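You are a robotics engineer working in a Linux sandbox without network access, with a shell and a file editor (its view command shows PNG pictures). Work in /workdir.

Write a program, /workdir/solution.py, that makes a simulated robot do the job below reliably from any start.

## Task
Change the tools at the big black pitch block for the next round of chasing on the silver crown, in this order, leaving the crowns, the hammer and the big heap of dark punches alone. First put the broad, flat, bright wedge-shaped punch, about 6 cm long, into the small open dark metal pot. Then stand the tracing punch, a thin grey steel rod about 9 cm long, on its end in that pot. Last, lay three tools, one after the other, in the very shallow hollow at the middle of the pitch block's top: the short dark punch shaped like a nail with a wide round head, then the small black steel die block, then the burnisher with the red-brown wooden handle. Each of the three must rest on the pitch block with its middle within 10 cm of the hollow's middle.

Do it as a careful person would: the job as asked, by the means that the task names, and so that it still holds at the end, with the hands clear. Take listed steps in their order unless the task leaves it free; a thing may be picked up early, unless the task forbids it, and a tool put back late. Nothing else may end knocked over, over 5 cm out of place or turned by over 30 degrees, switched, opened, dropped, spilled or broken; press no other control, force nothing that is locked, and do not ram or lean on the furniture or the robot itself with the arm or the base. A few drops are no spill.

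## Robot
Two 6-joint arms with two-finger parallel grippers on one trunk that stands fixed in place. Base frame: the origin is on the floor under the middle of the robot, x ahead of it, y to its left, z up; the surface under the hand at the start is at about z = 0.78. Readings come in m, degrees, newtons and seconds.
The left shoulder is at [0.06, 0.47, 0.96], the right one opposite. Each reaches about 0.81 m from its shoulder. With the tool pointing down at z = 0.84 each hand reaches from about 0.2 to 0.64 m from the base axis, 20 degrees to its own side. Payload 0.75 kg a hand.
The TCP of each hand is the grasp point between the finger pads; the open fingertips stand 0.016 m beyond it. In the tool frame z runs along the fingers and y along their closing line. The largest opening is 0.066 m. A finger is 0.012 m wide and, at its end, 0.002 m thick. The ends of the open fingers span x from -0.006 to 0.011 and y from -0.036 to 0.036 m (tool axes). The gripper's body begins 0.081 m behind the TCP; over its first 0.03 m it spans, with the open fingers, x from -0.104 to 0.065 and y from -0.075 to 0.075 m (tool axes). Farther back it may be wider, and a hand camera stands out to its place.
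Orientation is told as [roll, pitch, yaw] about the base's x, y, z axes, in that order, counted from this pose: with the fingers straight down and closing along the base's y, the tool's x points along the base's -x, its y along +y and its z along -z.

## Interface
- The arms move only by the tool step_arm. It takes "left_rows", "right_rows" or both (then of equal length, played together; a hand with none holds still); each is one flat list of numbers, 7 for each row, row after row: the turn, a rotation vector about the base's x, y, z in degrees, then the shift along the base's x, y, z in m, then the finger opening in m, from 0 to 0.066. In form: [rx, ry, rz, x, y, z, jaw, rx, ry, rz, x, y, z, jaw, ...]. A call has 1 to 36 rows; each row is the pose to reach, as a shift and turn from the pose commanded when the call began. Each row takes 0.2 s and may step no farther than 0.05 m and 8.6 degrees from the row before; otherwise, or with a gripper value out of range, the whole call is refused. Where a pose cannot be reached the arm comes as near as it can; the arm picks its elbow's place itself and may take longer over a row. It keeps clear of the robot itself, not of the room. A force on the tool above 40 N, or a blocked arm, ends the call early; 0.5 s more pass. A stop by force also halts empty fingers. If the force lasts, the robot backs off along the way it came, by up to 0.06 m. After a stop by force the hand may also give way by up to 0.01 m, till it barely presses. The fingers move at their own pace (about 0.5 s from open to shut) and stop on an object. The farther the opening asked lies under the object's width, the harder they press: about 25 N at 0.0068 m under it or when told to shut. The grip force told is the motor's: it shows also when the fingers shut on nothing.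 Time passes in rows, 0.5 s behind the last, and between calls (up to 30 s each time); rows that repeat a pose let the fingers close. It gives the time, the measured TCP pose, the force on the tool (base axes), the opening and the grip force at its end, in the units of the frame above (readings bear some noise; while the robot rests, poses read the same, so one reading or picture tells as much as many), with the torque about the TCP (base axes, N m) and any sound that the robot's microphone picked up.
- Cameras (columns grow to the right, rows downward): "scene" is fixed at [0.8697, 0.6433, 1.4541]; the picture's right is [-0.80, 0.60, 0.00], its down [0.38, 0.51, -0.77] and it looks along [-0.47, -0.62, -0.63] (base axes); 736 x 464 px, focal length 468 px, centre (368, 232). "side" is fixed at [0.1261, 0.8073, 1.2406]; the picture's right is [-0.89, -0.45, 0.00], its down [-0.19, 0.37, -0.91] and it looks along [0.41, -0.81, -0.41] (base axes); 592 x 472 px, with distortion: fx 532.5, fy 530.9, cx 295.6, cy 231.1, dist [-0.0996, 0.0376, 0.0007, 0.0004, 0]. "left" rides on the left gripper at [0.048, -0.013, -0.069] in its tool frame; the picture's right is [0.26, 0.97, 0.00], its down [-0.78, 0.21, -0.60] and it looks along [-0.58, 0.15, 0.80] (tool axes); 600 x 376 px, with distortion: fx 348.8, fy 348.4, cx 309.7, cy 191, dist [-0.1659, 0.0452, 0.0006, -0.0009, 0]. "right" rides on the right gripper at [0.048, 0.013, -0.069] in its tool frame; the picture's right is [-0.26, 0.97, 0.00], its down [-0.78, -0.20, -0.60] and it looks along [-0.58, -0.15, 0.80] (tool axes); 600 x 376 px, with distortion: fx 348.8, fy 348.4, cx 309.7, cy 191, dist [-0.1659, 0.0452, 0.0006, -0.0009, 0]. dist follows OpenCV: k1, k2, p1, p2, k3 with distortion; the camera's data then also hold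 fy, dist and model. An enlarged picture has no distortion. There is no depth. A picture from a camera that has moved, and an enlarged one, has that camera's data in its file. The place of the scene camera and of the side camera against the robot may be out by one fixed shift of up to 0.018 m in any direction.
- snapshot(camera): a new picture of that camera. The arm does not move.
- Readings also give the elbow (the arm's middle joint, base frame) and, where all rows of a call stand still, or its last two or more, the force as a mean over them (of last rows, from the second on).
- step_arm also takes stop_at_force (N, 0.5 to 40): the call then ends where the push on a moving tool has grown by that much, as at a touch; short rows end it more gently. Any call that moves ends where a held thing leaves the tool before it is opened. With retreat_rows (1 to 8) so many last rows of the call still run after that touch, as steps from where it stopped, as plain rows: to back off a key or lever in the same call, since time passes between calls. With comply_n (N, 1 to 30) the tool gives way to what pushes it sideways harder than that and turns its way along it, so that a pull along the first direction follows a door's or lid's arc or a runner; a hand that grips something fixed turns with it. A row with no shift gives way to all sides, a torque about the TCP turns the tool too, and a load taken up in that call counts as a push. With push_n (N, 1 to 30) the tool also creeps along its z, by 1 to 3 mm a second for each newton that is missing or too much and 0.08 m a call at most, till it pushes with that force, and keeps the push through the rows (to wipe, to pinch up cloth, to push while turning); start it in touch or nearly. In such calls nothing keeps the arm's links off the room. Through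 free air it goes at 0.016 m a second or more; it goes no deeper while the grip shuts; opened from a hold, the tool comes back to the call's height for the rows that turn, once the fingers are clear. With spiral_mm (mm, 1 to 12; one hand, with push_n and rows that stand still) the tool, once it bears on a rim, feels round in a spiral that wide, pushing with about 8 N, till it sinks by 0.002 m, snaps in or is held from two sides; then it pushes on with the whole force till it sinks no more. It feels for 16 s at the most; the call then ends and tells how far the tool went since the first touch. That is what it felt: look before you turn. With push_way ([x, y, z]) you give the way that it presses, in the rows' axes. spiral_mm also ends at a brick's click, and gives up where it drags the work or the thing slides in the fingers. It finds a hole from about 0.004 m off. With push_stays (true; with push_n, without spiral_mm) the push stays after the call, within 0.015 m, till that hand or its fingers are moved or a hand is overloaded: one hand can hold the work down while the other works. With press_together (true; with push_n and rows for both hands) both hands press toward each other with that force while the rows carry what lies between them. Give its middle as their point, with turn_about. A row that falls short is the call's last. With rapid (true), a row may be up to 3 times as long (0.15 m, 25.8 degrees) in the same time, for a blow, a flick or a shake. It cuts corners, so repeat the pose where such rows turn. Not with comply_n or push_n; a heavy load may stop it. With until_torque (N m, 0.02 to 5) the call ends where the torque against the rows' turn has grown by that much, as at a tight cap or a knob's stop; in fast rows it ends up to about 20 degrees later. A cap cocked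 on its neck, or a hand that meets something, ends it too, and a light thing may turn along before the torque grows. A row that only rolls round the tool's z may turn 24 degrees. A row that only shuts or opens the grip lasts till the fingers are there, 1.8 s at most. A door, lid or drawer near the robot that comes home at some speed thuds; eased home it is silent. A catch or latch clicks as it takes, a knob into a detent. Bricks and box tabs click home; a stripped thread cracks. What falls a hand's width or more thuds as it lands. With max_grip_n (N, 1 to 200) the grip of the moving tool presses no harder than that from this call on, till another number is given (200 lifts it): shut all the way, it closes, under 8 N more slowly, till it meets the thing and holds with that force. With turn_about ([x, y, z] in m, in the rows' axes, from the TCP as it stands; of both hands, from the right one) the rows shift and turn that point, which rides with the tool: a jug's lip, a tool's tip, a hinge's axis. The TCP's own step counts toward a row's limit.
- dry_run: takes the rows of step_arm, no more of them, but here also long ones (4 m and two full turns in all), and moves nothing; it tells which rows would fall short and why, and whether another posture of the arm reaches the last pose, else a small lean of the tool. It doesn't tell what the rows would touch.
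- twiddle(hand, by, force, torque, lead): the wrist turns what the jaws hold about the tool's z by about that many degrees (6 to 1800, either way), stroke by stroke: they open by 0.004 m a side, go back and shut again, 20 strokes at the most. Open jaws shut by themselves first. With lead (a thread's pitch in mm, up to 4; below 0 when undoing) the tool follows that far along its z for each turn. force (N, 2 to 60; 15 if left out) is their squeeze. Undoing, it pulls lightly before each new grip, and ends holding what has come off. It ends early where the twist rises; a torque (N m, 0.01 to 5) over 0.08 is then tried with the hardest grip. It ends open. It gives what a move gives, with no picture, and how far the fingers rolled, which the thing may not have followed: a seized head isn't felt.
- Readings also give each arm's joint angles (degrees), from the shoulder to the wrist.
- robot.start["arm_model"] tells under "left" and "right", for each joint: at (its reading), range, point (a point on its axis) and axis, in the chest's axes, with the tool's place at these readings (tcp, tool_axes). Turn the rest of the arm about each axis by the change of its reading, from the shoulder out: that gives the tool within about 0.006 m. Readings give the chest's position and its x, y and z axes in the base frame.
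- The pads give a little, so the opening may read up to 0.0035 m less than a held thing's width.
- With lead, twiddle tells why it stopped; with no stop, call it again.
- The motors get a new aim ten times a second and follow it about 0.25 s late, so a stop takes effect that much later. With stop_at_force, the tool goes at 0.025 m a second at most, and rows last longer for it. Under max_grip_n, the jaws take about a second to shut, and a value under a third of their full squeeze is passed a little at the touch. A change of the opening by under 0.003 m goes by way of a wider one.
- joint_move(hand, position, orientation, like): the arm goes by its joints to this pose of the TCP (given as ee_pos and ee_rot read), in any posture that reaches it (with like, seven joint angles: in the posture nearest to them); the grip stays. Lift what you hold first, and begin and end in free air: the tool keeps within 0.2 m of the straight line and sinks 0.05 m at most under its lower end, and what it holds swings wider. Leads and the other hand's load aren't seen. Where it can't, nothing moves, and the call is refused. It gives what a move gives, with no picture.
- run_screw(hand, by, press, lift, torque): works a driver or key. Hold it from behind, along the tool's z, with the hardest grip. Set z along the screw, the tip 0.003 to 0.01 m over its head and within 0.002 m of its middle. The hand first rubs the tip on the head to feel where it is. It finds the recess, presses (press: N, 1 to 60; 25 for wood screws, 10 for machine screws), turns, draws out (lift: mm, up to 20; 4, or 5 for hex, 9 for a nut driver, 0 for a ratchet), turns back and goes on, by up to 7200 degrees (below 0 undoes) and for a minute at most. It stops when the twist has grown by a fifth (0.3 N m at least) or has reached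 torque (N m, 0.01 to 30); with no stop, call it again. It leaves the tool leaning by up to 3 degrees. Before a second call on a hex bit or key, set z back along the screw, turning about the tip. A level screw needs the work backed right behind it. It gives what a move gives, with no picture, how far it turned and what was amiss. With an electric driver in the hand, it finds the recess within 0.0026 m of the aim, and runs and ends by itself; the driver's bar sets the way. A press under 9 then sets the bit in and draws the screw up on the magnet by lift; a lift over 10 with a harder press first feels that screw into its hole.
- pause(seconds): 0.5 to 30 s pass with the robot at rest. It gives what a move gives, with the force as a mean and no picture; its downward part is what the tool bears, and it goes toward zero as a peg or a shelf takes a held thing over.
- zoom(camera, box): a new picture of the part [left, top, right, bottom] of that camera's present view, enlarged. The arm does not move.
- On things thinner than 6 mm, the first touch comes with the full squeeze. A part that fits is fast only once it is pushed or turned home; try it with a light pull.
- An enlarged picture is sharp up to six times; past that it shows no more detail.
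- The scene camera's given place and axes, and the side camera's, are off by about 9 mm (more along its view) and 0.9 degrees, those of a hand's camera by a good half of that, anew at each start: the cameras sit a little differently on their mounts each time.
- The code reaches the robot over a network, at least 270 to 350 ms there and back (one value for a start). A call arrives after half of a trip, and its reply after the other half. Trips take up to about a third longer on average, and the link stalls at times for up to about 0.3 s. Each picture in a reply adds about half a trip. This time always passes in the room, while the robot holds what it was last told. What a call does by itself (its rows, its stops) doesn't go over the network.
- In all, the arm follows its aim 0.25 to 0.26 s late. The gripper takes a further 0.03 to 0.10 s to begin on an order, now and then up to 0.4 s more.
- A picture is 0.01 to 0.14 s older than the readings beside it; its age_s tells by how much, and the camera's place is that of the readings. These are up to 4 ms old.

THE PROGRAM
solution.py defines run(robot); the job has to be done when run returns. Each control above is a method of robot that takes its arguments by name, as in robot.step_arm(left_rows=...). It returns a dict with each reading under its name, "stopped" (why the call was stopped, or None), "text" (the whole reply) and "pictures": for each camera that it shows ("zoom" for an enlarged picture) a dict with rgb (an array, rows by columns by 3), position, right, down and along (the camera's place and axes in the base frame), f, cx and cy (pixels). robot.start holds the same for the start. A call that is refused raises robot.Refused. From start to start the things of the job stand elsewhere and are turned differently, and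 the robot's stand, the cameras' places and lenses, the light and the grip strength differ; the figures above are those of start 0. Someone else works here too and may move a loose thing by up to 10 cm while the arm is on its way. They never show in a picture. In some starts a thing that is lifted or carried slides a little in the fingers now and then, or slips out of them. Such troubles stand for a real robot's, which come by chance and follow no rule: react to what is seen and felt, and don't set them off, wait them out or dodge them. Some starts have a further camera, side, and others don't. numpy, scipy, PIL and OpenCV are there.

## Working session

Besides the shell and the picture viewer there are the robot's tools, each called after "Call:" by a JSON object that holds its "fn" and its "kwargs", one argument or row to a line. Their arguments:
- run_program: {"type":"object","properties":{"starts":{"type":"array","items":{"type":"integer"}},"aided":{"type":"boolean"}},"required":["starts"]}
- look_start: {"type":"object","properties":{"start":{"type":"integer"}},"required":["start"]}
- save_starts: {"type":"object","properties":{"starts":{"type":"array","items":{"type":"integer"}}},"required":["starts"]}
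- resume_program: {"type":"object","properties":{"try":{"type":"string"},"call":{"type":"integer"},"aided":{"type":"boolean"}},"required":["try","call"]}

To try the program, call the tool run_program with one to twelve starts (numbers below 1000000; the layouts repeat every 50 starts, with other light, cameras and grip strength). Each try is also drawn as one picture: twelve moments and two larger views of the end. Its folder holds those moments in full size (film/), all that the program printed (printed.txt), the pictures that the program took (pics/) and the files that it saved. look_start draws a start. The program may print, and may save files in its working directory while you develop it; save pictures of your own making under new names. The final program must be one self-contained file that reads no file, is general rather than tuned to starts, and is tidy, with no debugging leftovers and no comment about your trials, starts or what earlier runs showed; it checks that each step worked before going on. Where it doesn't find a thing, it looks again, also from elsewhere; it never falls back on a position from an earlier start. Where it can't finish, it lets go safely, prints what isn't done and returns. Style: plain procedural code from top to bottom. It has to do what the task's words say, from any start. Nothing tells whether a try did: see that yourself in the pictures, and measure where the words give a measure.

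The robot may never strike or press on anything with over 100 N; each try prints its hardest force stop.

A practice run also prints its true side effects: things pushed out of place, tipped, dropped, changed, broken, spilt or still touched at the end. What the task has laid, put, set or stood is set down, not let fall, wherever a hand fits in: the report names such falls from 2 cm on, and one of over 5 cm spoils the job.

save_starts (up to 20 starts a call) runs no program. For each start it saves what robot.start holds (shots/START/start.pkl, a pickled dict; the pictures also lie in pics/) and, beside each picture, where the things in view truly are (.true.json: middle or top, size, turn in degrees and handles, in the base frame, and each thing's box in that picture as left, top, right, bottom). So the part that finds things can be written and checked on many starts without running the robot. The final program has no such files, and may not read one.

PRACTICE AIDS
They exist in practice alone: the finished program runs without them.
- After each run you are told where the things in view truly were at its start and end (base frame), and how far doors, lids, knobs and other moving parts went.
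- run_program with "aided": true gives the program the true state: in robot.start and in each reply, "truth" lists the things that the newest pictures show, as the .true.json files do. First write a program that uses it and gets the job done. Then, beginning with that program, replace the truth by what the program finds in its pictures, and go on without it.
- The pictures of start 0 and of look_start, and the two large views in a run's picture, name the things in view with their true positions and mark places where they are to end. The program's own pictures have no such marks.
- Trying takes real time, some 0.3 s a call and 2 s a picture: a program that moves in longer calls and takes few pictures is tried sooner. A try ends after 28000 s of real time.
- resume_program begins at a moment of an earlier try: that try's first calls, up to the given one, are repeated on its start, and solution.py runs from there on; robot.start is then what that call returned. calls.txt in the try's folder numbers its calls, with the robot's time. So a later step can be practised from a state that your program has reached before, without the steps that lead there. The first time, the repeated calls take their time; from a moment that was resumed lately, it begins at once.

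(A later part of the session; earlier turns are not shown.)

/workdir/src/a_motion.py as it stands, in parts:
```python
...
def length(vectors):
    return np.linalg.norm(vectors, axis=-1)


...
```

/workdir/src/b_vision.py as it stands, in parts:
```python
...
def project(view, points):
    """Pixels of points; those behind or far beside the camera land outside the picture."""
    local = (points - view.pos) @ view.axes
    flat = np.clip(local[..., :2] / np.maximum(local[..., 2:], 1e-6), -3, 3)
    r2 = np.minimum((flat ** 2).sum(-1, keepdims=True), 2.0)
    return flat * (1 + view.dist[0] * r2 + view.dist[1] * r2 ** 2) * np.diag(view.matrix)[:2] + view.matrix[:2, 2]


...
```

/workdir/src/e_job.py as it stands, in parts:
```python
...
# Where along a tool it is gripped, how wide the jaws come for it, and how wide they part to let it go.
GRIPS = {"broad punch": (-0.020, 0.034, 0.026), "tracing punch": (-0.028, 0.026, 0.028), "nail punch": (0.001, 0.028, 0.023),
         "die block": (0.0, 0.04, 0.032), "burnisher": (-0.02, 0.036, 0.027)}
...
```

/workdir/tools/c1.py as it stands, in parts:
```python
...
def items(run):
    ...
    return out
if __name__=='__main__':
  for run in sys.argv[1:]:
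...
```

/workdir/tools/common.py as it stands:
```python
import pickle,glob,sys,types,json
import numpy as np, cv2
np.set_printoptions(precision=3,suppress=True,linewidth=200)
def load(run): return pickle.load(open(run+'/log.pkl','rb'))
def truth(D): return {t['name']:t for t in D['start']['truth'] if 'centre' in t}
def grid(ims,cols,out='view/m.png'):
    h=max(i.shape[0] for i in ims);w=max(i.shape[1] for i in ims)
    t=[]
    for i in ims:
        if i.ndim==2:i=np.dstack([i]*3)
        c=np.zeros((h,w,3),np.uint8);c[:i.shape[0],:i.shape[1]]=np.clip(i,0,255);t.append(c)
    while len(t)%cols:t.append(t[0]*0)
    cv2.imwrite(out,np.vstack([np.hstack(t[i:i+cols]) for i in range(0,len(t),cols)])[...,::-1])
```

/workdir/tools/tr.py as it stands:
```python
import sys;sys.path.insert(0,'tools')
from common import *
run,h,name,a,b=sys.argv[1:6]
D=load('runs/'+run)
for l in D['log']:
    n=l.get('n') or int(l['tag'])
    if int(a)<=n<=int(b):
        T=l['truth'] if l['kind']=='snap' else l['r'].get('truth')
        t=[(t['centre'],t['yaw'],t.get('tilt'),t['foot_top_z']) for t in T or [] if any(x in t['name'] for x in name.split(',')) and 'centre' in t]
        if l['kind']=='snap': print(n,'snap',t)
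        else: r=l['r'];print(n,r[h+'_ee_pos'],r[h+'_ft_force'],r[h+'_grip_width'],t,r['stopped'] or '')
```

```bash
cd /workdir && grep -E "nail|die" view/c1.txt | cut -c1-190; grep burni view/c1.txt | head -30 | cut -c1-150
```

```text
011_start0 87 nail  T d0.28 dark 0.73 ldark 0.80 | off 4.4 in [68. 64. 54.] out [198. 192. 170.] dL -1.04 drg 0.028 dgb 0.038
011_start0 103 nail  T d0.19 dark 0.68 ldark 0.85 | off 2.6 in [72. 68. 57.] out [151. 146. 128.] dL -0.71 drg 0.019 dgb 0.032
011_start0 105 nail  T d0.15 dark 0.33 ldark 0.72 | off 1.6 in [65. 63. 51.] out [103.  98.  82.] dL -0.43 drg -0.005 dgb 0.024
011_start0 107 nail  T d0.20 dark 0.78 ldark 0.85 | off 2.1 in [76. 72. 61.] out [160. 155. 137.] dL -0.75 drg 0.017 dgb 0.035
011_start0 109 nail  T d0.15 dark 0.37 ldark 0.68 | off 1.2 in [63. 61. 50.] out [101.  97.  81.] dL -0.45 drg -0.006 dgb 0.024
011_start0 111 nail  T d0.19 dark 0.77 ldark 0.85 | off 1.9 in [75. 72. 61.] out [160. 155. 136.] dL -0.76 drg 0.019 dgb 0.035
011_start0 113 nail  T d0.15 dark 0.37 ldark 0.67 | off 1.1 in [63. 61. 49.] out [101.  97.  81.] dL -0.44 drg -0.005 dgb 0.023
011_start0 115 nail  T d0.20 dark 0.77 ldark 0.85 | off 2.0 in [79. 76. 64.] out [166. 161. 142.] dL -0.75 drg 0.018 dgb 0.034
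011_start0 117 nail  T d0.15 dark 0.34 ldark 0.71 | off 1.5 in [59. 56. 46.] out [95. 91. 76.] dL -0.45 drg -0.006 dgb 0.023
011_start0 119 nail  T d0.20 dark 0.77 ldark 0.85 | off 2.3 in [74. 71. 60.] out [159. 154. 135.] dL -0.76 drg 0.019 dgb 0.035
011_start0 121 nail  T d0.16 dark 0.38 ldark 0.72 | off 1.2 in [59. 57. 46.] out [99. 95. 79.] dL -0.48 drg -0.006 dgb 0.024
011_start0 123 nail  T d0.19 dark 0.78 ldark 0.85 | off 2.1 in [71. 68. 58.] out [152. 148. 130.] dL -0.76 drg 0.019 dgb 0.037
011_start0 125 nail  T d0.15 dark 0.39 ldark 0.70 | off 1.3 in [64. 61. 50.] out [105. 100.  84.] dL -0.47 drg -0.006 dgb 0.025
011_start0 127 nail  T d0.19 dark 0.77 ldark 0.85 | off 2.0 in [67. 64. 54.] out [144. 139. 122.] dL -0.76 drg 0.018 dgb 0.037
011_start0 129 nail  T d0.15 dark 0.38 ldark 0.70 | off 1.3 in [62. 60. 49.] out [102.  98.  82.] dL -0.47 drg -0.008 dgb 0.024
011_start0 131 nail  T d0.20 dark 0.77 ldark 0.85 | off 2.0 in [71. 68. 58.] out [152. 147. 130.] dL -0.76 drg 0.019 dgb 0.036
011_start0 133 nail  T d0.15 dark 0.36 ldark 0.72 | off 1.3 in [64. 62. 50.] out [106. 102.  85.] dL -0.47 drg -0.005 dgb 0.023
012_start1 58 nail  T d0.34 dark 0.78 ldark 0.80 | off 3.3 in [59. 54. 43.] out [199. 190. 167.] dL -1.19 drg 0.041 dgb 0.069
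012_start1 88 nail  T d0.35 dark 0.80 ldark 0.84 | off 3.3 in [65. 59. 48.] out [216. 207. 182.] dL -1.20 drg 0.043 dgb 0.065
012_start1 104 nail  T d0.19 dark 0.56 ldark 0.79 | off 3.4 in [68. 62. 51.] out [138. 131. 114.] dL -0.69 drg 0.034 dgb 0.040
012_start1 104 die b T d0.23 dark 0.79 ldark 0.74 | off 4.3 in [96. 92. 83.] out [222. 212. 187.] dL -0.89 drg -0.002 dgb 0.001
012_start1 106 nail  T d0.30 dark 0.32 ldark 0.73 | off 2.0 in [60. 56. 46.] out [124. 117.  99.] dL -0.66 drg 0.015 dgb 0.015
012_start1 106 die b T d0.31 dark 0.68 ldark 0.69 | off 3.6 in [91. 89. 81.] out [180. 172. 151.] dL -0.69 drg -0.012 dgb -0.029
012_start1 108 nail  T d0.29 dark 0.78 ldark 0.86 | off 2.8 in [89. 84. 72.] out [194. 186. 163.] dL -0.78 drg 0.018 dgb 0.027
012_start1 108 die b T d0.31 dark 0.74 ldark 0.75 | off 3.2 in [96. 93. 84.] out [207. 198. 174.] dL -0.76 drg -0.010 dgb -0.019
012_start1 110 nail  T d0.20 dark 0.80 ldark 0.86 | off 3.5 in [90. 85. 73.] out [183. 175. 154.] dL -0.72 drg 0.019 dgb 0.031
012_start1 112 nail  T d0.20 dark 0.80 ldark 0.85 | off 3.5 in [91. 86. 73.] out [185. 177. 156.] dL -0.72 drg 0.016 dgb 0.029
012_start1 114 nail  T d0.19 dark 0.38 ldark 0.75 | off 1.4 in [62. 59. 48.] out [110. 104.  87.] dL -0.52 drg -0.007 dgb 0.024
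012_start1 140 nail  B d0.19 yel 0.86 grn 0.72 gb 0.87 lum 0.26 | off 2.4 in [97. 92. 81.] out [82. 81. 80.] dL 0.05 drg 0.040 dgb 0.104
012_start1 142 die b T d0.20 dark 0.81 ldark 0.82 | off 3.3 in [91. 88. 80.] out [191. 182. 161.] dL -0.72 drg -0.015 dgb -0.030
012_start1 144 die b T d0.19 dark 0.82 ldark 0.75 | off 3.3 in [89. 85. 74.] out [225. 215. 189.] dL -1.00 drg 0.003 dgb 0.015
012_start1 167 nail  B d0.20 yel 0.87 grn 0.68 gb 0.87 lum 0.38 | off 3.8 in [89. 82. 70.] out [66. 65. 63.] dL 0.18 drg 0.062 dgb 0.122
012_start1 167 die b B d0.20 yel 0.75 grn 0.58 gb 0.72 lum 0.25 | off 2.8 in [107. 105.  95.] out [88. 87. 84.] dL 0.13 drg 0.019 dgb 0.061
012_start1 190 nail  B d0.26 yel 0.83 grn 0.67 gb 0.81 lum 0.38 | off 3.6 in [93. 78. 64.] out [95. 86. 79.] dL -0.17 drg 0.066 dgb 0.120
012_start1 190 die b B d0.22 yel 0.55 grn 0.50 gb 0.58 lum 0.50 | off 4.4 in [130. 118. 104.] out [100.  91.  83.] dL 0.18 drg 0.010 dgb 0.046
013_start2 105 nail  T d0.20 dark 0.69 ldark 0.80 | off 0.5 in [96. 86. 72.] out [187. 172. 149.] dL -0.66 drg 0.027 dgb 0.033
013_start2 105 die b T d0.23 dark 0.92 ldark 0.89 | off 1.9 in [96. 89. 76.] out [246. 233. 203.] dL -0.94 drg 0.023 dgb 0.014
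013_start2 107 nail  T d0.18 dark 0.90 ldark 0.90 | off 1.4 in [115. 106.  88.] out [247. 233. 204.] dL -0.78 drg 0.020 dgb 0.058
013_start2 107 die b T d0.26 dark 0.94 ldark 0.92 | off 1.3 in [88. 81. 65.] out [252. 248. 227.] dL -1.10 drg 0.068 dgb 0.100
013_start2 133 nail  B d0.20 yel 0.83 grn 0.78 gb 0.87 lum 0.16 | off 0.4 in [119. 110.  96.] out [115. 110. 107.] dL -0.05 drg 0.032 dgb 0.102
013_start2 135 die b T d0.20 dark 0.82 ldark 0.82 | off 0.7 in [104.  98.  87.] out [223. 206. 177.] dL -0.74 drg -0.015 dgb -0.037
013_start2 137 die b T d0.17 dark 0.87 ldark 0.89 | off 1.6 in [91. 84. 68.] out [230. 219. 190.] dL -0.92 drg 0.024 dgb 0.039
013_start2 159 nail  B d0.22 yel 0.87 grn 0.75 gb 0.89 lum 0.48 | off 0.9 in [93. 85. 72.] out [75. 71. 67.] dL 0.09 drg 0.033 dgb 0.106
013_start2 159 die b B d0.21 yel 0.86 grn 0.75 gb 0.86 lum 0.20 | off 0.4 in [96. 90. 79.] out [90. 86. 82.] dL 0.01 drg 0.016 dgb 0.077
013_start2 185 die b B d0.22 yel 0.77 grn 0.66 gb 0.77 lum 0.47 | off 4.1 in [94. 90. 81.] out [67. 65. 62.] dL 0.23 drg 0.010 dgb 0.061
013_start3 107 nail  T d0.18 dark 0.65 ldark 0.77 | off 6.2 in [79. 73. 60.] out [145. 137. 116.] dL -0.60 drg 0.024 dgb 0.014
013_start3 110 nail  T d0.18 dark 0.80 ldark 0.84 | off 5.5 in [81. 74. 61.] out [188. 178. 154.] dL -0.83 drg 0.043 dgb 0.035
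013_start3 136 nail  B d0.20 yel 0.89 grn 0.66 gb 0.88 lum 0.36 | off 4.3 in [76. 70. 60.] out [57. 55. 54.] dL 0.15 drg 0.058 dgb 0.115
013_start3 138 die b T d0.19 dark 0.85 ldark 0.83 | off 1.9 in [84. 80. 71.] out [184. 174. 154.] dL -0.75 drg -0.005 dgb -0.017
013_start3 140 die b T d0.18 dark 0.85 ldark 0.86 | off 4.1 in [56. 52. 43.] out [204. 193. 169.] dL -1.26 drg 0.015 dgb 0.042
013_start3 163 nail  B d0.19 yel 0.81 grn 0.60 gb 0.80 lum 0.43 | off 6.1 in [61. 57. 47.] out [47. 46. 43.] dL 0.17 drg 0.048 dgb 0.115
013_start3 163 die b B d0.20 yel 0.82 grn 0.66 gb 0.81 lum 0.42 | off 5.1 in [92. 88. 80.] out [79. 77. 75.] dL 0.07 drg 0.020 dgb 0.068
013_start3 189 die b B d0.23 yel 0.77 grn 0.55 gb 0.75 lum 0.47 | off 4.8 in [88. 88. 79.] out [66. 67. 64.] dL 0.18 drg 0.014 dgb 0.056
013_start4 107 nail  T d0.20 dark 0.68 ldark 0.79 | off 0.9 in [85. 78. 66.] out [162. 152. 132.] dL -0.63 drg 0.018 dgb 0.017
013_start4 109 nail  T d0.17 dark 0.89 ldark 0.90 | off 1.8 in [91. 86. 71.] out [199. 187. 163.] dL -0.77 drg -0.010 dgb 0.049
013_start4 109 die b T d0.24 dark 0.92 ldark 0.91 | off 0.4 in [76. 72. 60.] out [217. 206. 180.] dL -1.01 drg -0.004 dgb 0.039
013_start4 136 nail  B d0.20 yel 0.84 grn 0.76 gb 0.88 lum 0.28 | off 1.1 in [96. 91. 80.] out [87. 86. 84.] dL -0.00 drg 0.033 dgb 0.103
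013_start4 138 die b T d0.20 dark 0.83 ldark 0.82 | off 0.9 in [99. 95. 86.] out [205. 194. 171.] dL -0.71 drg -0.016 dgb -0.031
013_start4 140 die b T d0.17 dark 0.86 ldark 0.89 | off 1.3 in [82. 78. 64.] out [217. 209. 184.] dL -0.94 drg 0.009 dgb 0.053
013_start4 167 nail  B d0.20 yel 0.86 grn 0.69 gb 0.86 lum 0.45 | off 1.7 in [73. 68. 58.] out [56. 54. 52.] dL 0.14 drg 0.043 dgb 0.113
013_start4 167 die b B d0.20 yel 0.89 grn 0.79 gb 0.89 lum 0.34 | off 1.4 in [80. 78. 69.] out [84. 82. 81.] dL -0.08 drg 0.017 dgb 0.083
013_start4 196 die b B d0.22 yel 0.83 grn 0.63 gb 0.81 lum 0.46 | off 2.1 in [94. 93. 87.] out [78. 78. 79.] dL 0.10 drg 0.019 dgb 0.065
013_start5 58 nail  T d0.29 dark 0.78 ldark 0.83 | off 3.2 in [65. 60. 48.] out [203. 196. 171.] dL -1.12 drg 0.048 dgb 0.057
013_start5 72 nail  T d0.26 dark 0.77 ldark 0.79 | off 2.9 in [74. 69. 57.] out [201. 194. 169.] dL -0.99 drg 0.038 dgb 0.042
013_start6 103 nail  T d0.28 dark 0.82 ldark 0.81 | off 1.7 in [105.  99.  82.] out [245. 238. 209.] dL -0.85 drg 0.029 dgb 0.054
013_start6 105 nail  T d0.20 dark 0.83 ldark 0.86 | off 5.0 in [98. 91. 77.] out [201. 191. 168.] dL -0.72 drg 0.023 dgb 0.033
013_start6 107 nail  T d0.18 dark 0.55 ldark 0.81 | off 4.2 in [69. 62. 50.] out [160. 151. 128.] dL -0.79 drg 0.039 dgb 0.034
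013_start6 109 nail  T d0.20 dark 0.83 ldark 0.86 | off 5.3 in [99. 91. 77.] out [204. 194. 170.] dL -0.74 drg 0.032 dgb 0.028
013_start6 111 nail  T d0.18 dark 0.52 ldark 0.81 | off 4.5 in [63. 57. 45.] out [147. 139. 117.] dL -0.79 drg 0.040 dgb 0.033
013_start6 137 nail  B d0.20 yel 0.88 grn 0.75 gb 0.88 lum 0.24 | off 3.9 in [88. 82. 71.] out [64. 62. 61.] dL 0.21 drg 0.054 dgb 0.126
013_start6 139 die b T d0.20 dark 0.65 ldark 0.68 | off 3.9 in [101.  98.  88.] out [206. 196. 171.] dL -0.68 drg -0.011 dgb -0.038
013_start6 141 die b T d0.17 dark 0.93 ldark 0.91 | off 4.9 in [88. 83. 69.] out [240. 233. 207.] dL -1.01 drg 0.016 dgb 0.049
013_start6 166 nail  B d0.21 yel 0.84 grn 0.73 gb 0.84 lum 0.45 | off 4.4 in [76. 70. 59.] out [51. 49. 47.] dL 0.28 drg 0.050 dgb 0.129
013_start6 166 die b B d0.20 yel 0.88 grn 0.76 gb 0.88 lum 0.13 | off 4.4 in [89. 86. 77.] out [90. 89. 87.] dL -0.06 drg 0.020 dgb 0.080
013_start6 193 nail  B d0.25 yel 0.83 grn 0.76 gb 0.87 lum 0.46 | off 4.2 in [96. 94. 84.] out [92. 93. 92.] dL -0.03 drg 0.018 dgb 0.098
013_start6 193 die b B d0.22 yel 0.68 grn 0.49 gb 0.65 lum 0.58 | off 4.9 in [135. 135. 127.] out [93. 95. 93.] dL 0.26 drg 0.012 dgb 0.043
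013_start7 106 nail  T d0.18 dark 0.57 ldark 0.77 | off 1.2 in [65. 57. 44.] out [128. 118.  95.] dL -0.68 drg 0.032 dgb 0.037
013_start7 108 nail  T d0.30 dark 0.65 ldark 0.83 | off 1.5 in [76. 68. 54.] out [153. 141. 114.] dL -0.70 drg 0.024 dgb 0.020
013_start7 110 nail  T d0.20 dark 0.48 ldark 0.79 | off 1.8 in [70. 63. 48.] out [131. 119.  95.] dL -0.60 drg 0.021 dgb 0.026
013_start7 112 nail  T d0.29 dark 0.84 ldark 0.86 | off 1.6 in [98. 88. 71.] out [204. 188. 156.] dL -0.75 drg 0.028 dgb 0.023
013_start7 116 nail  T d0.28 dark 0.85 ldark 0.89 | off 2.2 in [82. 74. 58.] out [181. 167. 138.] dL -0.78 drg 0.020 dgb 0.044
013_start7 118 die b T d0.31 dark 0.81 ldark 0.82 | off 0.7 in [74. 69. 58.] out [184. 169. 142.] dL -0.88 drg -0.003 dgb -0.013
013_start7 120 die b T d0.30 dark 0.81 ldark 0.82 | off 1.0 in [82. 76. 64.] out [192. 177. 148.] dL -0.83 drg -0.004 dgb -0.016
013_start8 59 nail  T d0.28 dark 0.76 ldark 0.80 | off 1.4 in [59. 53. 42.] out [171. 159. 137.] dL -1.04 drg 0.039 dgb 0.057
013_start8 59 die b T d0.28 dark 0.75 ldark 0.69 | off 1.8 in [70. 65. 56.] out [175. 163. 140.] dL -0.92 drg 0.000 dgb 0.006
013_start8 72 nail  T d0.24 dark 0.74 ldark 0.79 | off 0.2 in [73. 65. 53.] out [178. 166. 143.] dL -0.88 drg 0.044 dgb 0.045
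013_start8 104 nail  T d0.23 dark 0.64 ldark 0.78 | off 0.7 in [66. 59. 48.] out [149. 139. 118.] dL -0.79 drg 0.040 dgb 0.040
013_start8 106 nail  T d0.20 dark 0.30 ldark 0.69 | off 2.7 in [65. 58. 47.] out [110. 102.  84.] dL -0.50 drg 0.030 dgb 0.007
013_start8 109 nail  T d0.29 dark 0.30 ldark 0.73 | off 2.5 in [59. 54. 43.] out [121. 112.  92.] dL -0.66 drg 0.018 dgb 0.022
013_start8 109 die b T d0.29 dark 0.57 ldark 0.79 | off 2.7 in [61. 57. 49.] out [133. 123. 103.] dL -0.72 drg -0.013 dgb -0.037
013_start8 111 nail  T d0.29 dark 0.78 ldark 0.86 | off 2.1 in [85. 77. 64.] out [183. 171. 147.] dL -0.79 drg 0.026 dgb 0.030
013_start8 111 die b T d0.29 dark 0.80 ldark 0.75 | off 1.9 in [99. 93. 82.] out [201. 188. 162.] dL -0.72 drg -0.008 dgb -0.016
013_start8 113 nail  T d0.31 dark 0.72 ldark 0.86 | off 2.4 in [76. 70. 58.] out [159. 148. 126.] dL -0.74 drg 0.014 dgb 0.030
013_start8 113 die b T d0.29 dark 0.80 ldark 0.81 | off 2.2 in [75. 71. 62.] out [166. 154. 132.] dL -0.77 drg -0.010 dgb -0.024
013_start8 117 nail  T d0.40 dark 0.65 ldark 0.77 | off 3.3 in [57. 50. 40.] out [176. 164. 140.] dL -1.10 drg 0.045 dgb 0.051
013_start8 119 nail  T d0.20 dark 0.12 ldark 0.62 | off 2.3 in [44. 38. 30.] out [83. 77. 62.] dL -0.58 drg 0.036 dgb 0.016
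013_start8 119 die b T d0.21 dark 0.51 ldark 0.83 | off 2.1 in [45. 42. 35.] out [118. 110.  92.] dL -0.87 drg -0.006 dgb 0.003
013_start9 107 nail  T d0.20 dark 0.72 ldark 0.82 | off 3.7 in [78. 74. 62.] out [154. 147. 128.] dL -0.67 drg 0.018 dgb 0.033
013_start9 109 nail  T d0.17 dark 0.86 ldark 0.88 | off 4.1 in [81. 75. 64.] out [198. 191. 168.] dL -0.89 drg 0.044 dgb 0.027
013_start9 136 nail  B d0.21 yel 0.89 grn 0.66 gb 0.88 lum 0.34 | off 2.8 in [82. 77. 67.] out [62. 62. 61.] dL 0.15 drg 0.064 dgb 0.111
013_start9 138 die b T d0.20 dark 0.73 ldark 0.70 | off 1.8 in [96. 93. 86.] out [178. 172. 153.] dL -0.60 drg -0.011 dgb -0.026
013_start9 140 die b T d0.17 dark 0.89 ldark 0.89 | off 3.2 in [84. 81. 69.] out [214. 207. 186.] dL -0.93 drg 0.003 dgb 0.039
017_start7 96 die b T d0.30 dark 0.67 ldark 0.72 | off 2.9 in [82. 77. 65.] out [167. 154. 127.] dL -0.68 drg -0.012 dgb -0.030
017_start7 102 nail  T d0.31 dark 0.81 ldark 0.83 | off 2.6 in [93. 84. 66.] out [212. 196. 162.] dL -0.84 drg 0.025 dgb 0.048
017_start7 108 die b T d0.31 dark 0.80 ldark 0.82 | off 1.7 in [75. 69. 59.] out [183. 168. 141.] dL -0.87 drg -0.004 dgb -0.012
017_start7 110 nail  T d0.28 dark 0.73 ldark 0.76 | off 2.5 in [89. 79. 64.] out [192. 177. 146.] dL -0.79 drg 0.039 dgb 0.029
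012_start1 172 burni T d0.17 red 0.91 | off 1.4 in [107.  65.  49.] out [154. 131. 108.] dL -0.56 drg 0.295 dgb 0.085
012_start1 190 burni B d0.20 red 0.88 | off 6.2 in [161. 103.  79.] out [78. 71. 65.] dL 0.47 drg 0.343 dgb 0.174
013_start3 166 burni T d0.20 red 0.89 | off 0.8 in [106.  73.  58.] out [145. 139. 121.] dL -0.50 drg 0.301 dgb 0.090
013_start4 170 burni T d0.20 red 0.91 | off 3.9 in [124.  87.  72.] out [175. 166. 148.] dL -0.52 drg 0.281 dgb 0.059
013_start4 196 burni B d0.20 red 0.92 | off 4.5 in [139.  95.  78.] out [66. 67. 67.] dL 0.48 drg 0.368 dgb 0.187
013_start6 169 burni T d0.20 red 0.89 | off 2.1 in [137.  97.  79.] out [202. 193. 172.] dL -0.59 drg 0.293 dgb 0.083
013_start6 171 burni T d0.17 red 0.88 | off 2.3 in [86. 61. 49.] out [130. 124. 109.] dL -0.56 drg 0.265 dgb 0.076
013_start6 193 burni B d0.20 red 0.89 | off 3.9 in [160. 114.  94.] out [77. 79. 77.] dL 0.46 drg 0.342 dgb 0.173
013_start7 131 burni T d0.33 red 0.89 | off 3.3 in [115.  73.  55.] out [182. 157. 128.] dL -0.63 drg 0.276 dgb 0.059
```

```bash
cd /workdir && python - <<'EOF'
exec(open('tools/c1.py').read().split("if __name__")[0])
ims=[]
for run in '011_start0 012_start1 013_start2 013_start3 013_start4 013_start6 013_start7 013_start8 013_start9'.split():
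    c=0
    for k,v,n,pose in items(run):
        if n=='nail punch' and pose[2]<.82 and c<4 and length(pose[:3]-v.pos)<.24:
            p=project(v,pose[:3]).astype(int);im=cv2.warpAffine(v.rgb,np.array([[2.,0,120-2*p[0]],[0,2,120-2*p[1]]]),(240,240));im=np.ascontiguousarray(im.astype(np.uint8));cv2.putText(im,run[-1]+' %d'%k,(3,14),0,.5,(255,0,0),1);ims.append(im);c+=1
grid(ims,6)
EOF
```

```text
(no output)
```

View /workdir/view/m.png

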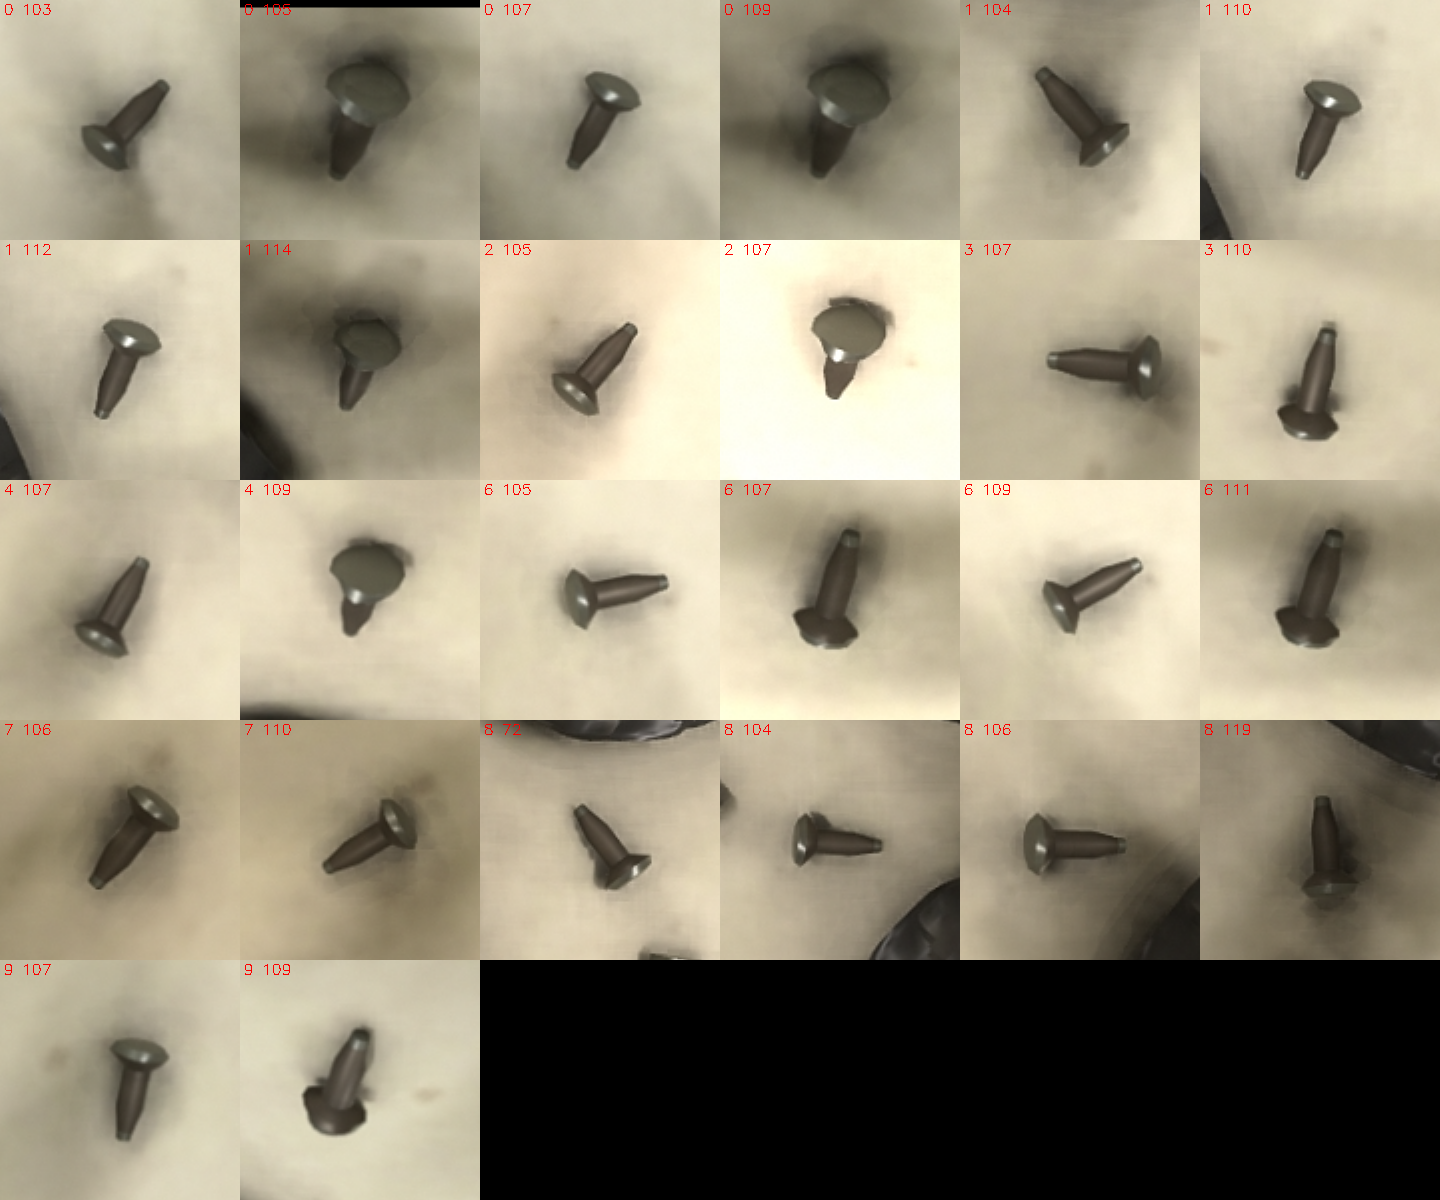

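```bash
cd /workdir && python tools/tr.py 017_start2 left 'pot,tracing' 103 126 | cut -c1-250; cat runs/017_start2/calls.txt | sed -n 108,116p | cut -c1-200; ls runs/017_start2
```

```text
103 [0.7093, 0.3154, 0.8552] [4.8, -3.3, -2.0] 0.0075 [([0.751, 0.311, 0.807], 153.0, 0, [0.78, 0.835]), ([0.728, 0.315, 0.824], 5.0, 96, [0.783, 0.864])] 
104 snap [([0.751, 0.311, 0.807], 153.0, 0, [0.78, 0.835]), ([0.728, 0.315, 0.824], 5.0, 96, [0.783, 0.864])]
105 [0.7094, 0.3154, 0.8555] [-4.4, 1.8, 0.6] 0.0282 [([0.751, 0.311, 0.807], 153.0, 0, [0.78, 0.835]), ([0.727, 0.314, 0.824], 17.0, 99, [0.783, 0.864])] 
106 snap [([0.751, 0.311, 0.807], 153.0, 0, [0.78, 0.835]), ([0.727, 0.314, 0.824], 17.0, 99, [0.783, 0.864])]
107 [0.6702, 0.3092, 0.8981] [18.4, -6.1, -5.7] 0.0282 [([0.751, 0.311, 0.807], 153.0, 0, [0.78, 0.835]), ([0.727, 0.314, 0.824], 17.0, 99, [0.783, 0.864])] 
108 snap [([0.751, 0.311, 0.807], 153.0, 0, [0.78, 0.835]), ([0.727, 0.314, 0.824], 17.0, 99, [0.783, 0.864])]
109 [0.7068, 0.315, 0.8518] [-17.6, 4.7, 4.8] 0.0282 [([0.751, 0.311, 0.807], 153.0, 0, [0.78, 0.835]), ([0.727, 0.314, 0.824], 17.0, 99, [0.783, 0.864])] 
110 [0.708, 0.3139, 0.852] [-16.9, 7.4, 4.9] 0.0063 [([0.751, 0.311, 0.807], 153.0, 0, [0.78, 0.835]), ([0.728, 0.313, 0.824], -6.0, 98, [0.783, 0.864])] 
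111 [0.7072, 0.3151, 0.8853] [-1.0, 0.5, -9.3] 0.0063 [([0.751, 0.311, 0.807], 153.0, 0, [0.78, 0.835]), ([0.728, 0.315, 0.857], -8.0, 98, [0.817, 0.898])] 
112 [0.7092, 0.3247, 0.8883] [5.8, -1.9, -6.3] 0.0063 [([0.75, 0.31, 0.807], 153.0, 0, [0.78, 0.835]), ([0.735, 0.324, 0.864], 42.0, 78, [0.834, 0.895])] 
113 [0.712, 0.3329, 0.8853] [-20.4, -0.5, 2.8] 0.0063 [([0.752, 0.291, 0.807], 165.0, 0, [0.78, 0.835]), ([0.726, 0.32, 0.855], 11.0, 93, [0.814, 0.895])] 
114 [0.7139, 0.3342, 0.8658] [3.0, 0.3, 5.9] 0.0063 [([0.752, 0.291, 0.807], 165.0, 0, [0.78, 0.835]), ([0.728, 0.322, 0.835], 14.0, 93, [0.795, 0.876])] 
115 [0.7139, 0.3347, 0.8625] [-0.4, 0.2, 6.0] 0.0062 [([0.752, 0.291, 0.807], 165.0, 0, [0.78, 0.835]), ([0.728, 0.322, 0.832], 15.0, 92, [0.791, 0.872])] 
116 [0.7143, 0.3348, 0.861] [3.6, 0.2, 4.3] 0.0062 [([0.752, 0.291, 0.807], 165.0, 0, [0.78, 0.835]), ([0.728, 0.322, 0.83], 14.0, 93, [0.79, 0.871])] 
117 [0.7144, 0.335, 0.8592] [1.8, 0.7, 5.4] 0.0062 [([0.752, 0.291, 0.807], 165.0, 0, [0.78, 0.835]), ([0.728, 0.322, 0.829], 14.0, 93, [0.788, 0.869])] 
118 [0.7143, 0.3349, 0.8568] [4.4, 1.4, 4.7] 0.0062 [([0.752, 0.291, 0.807], 165.0, 0, [0.78, 0.835]), ([0.728, 0.322, 0.826], 13.0, 93, [0.786, 0.867])] 
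119 [0.7143, 0.3349, 0.8542] [4.7, 1.2, 5.3] 0.0062 [([0.752, 0.291, 0.807], 165.0, 0, [0.78, 0.835]), ([0.728, 0.322, 0.824], 13.0, 93, [0.783, 0.864])] 
120 [0.7137, 0.3336, 0.8507] [-0.5, 0.5, 5.9] 0.0062 [([0.752, 0.291, 0.807], 165.0, 0, [0.78, 0.835]), ([0.728, 0.321, 0.82], 13.0, 92, [0.78, 0.86])] 
121 [0.714, 0.3334, 0.8506] [3.3, 0.7, 5.7] 0.0062 [([0.752, 0.291, 0.807], 165.0, 0, [0.78, 0.835]), ([0.728, 0.32, 0.82], 12.0, 93, [0.78, 0.86])] 
122 [0.7146, 0.3333, 0.8506] [2.2, 0.3, 6.7] 0.0062 [([0.752, 0.291, 0.807], 165.0, 0, [0.78, 0.835]), ([0.728, 0.32, 0.82], 14.0, 92, [0.78, 0.86])] 
123 [0.7149, 0.3333, 0.8505] [-5.8, 0.6, 8.8] 0.0062 [([0.752, 0.291, 0.807], 165.0, 0, [0.78, 0.835]), ([0.729, 0.32, 0.82], 13.0, 92, [0.78, 0.86])] 
124 [0.7151, 0.3333, 0.8508] [-0.3, 0.0, -1.5] 0.0062 [([0.752, 0.291, 0.807], 165.0, 0, [0.78, 0.835]), ([0.729, 0.32, 0.82], 13.0, 92, [0.78, 0.861])] 
125 [0.7153, 0.3328, 0.8515] [-1.4, -1.4, -1.3] 0.0283 [([0.752, 0.291, 0.807], 165.0, 0, [0.78, 0.835]), ([0.702, 0.348, 0.783], -43.0, 178, [0.778, 0.789])] 
126 [0.6841, 0.3558, 0.8942] [19.9, -1.9, -7.1] 0.0283 [([0.752, 0.291, 0.807], 165.0, 0, [0.78, 0.835]), ([0.702, 0.348, 0.783], -43.0, 178, [0.778, 0.789])] 
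108 220.7 s snapshot
109 223.5 s step_arm
110 225.3 s step_arm
111 227.6 s step_arm
112 235.6 s step_arm
113 239.4 s step_arm
114 241.1 s step_arm
115 242.2 s step_arm
116 243.2 s step_arm
calls.txt
film
film.png
log.pkl
pics
printed.txt
solution.py
trace.txt
```

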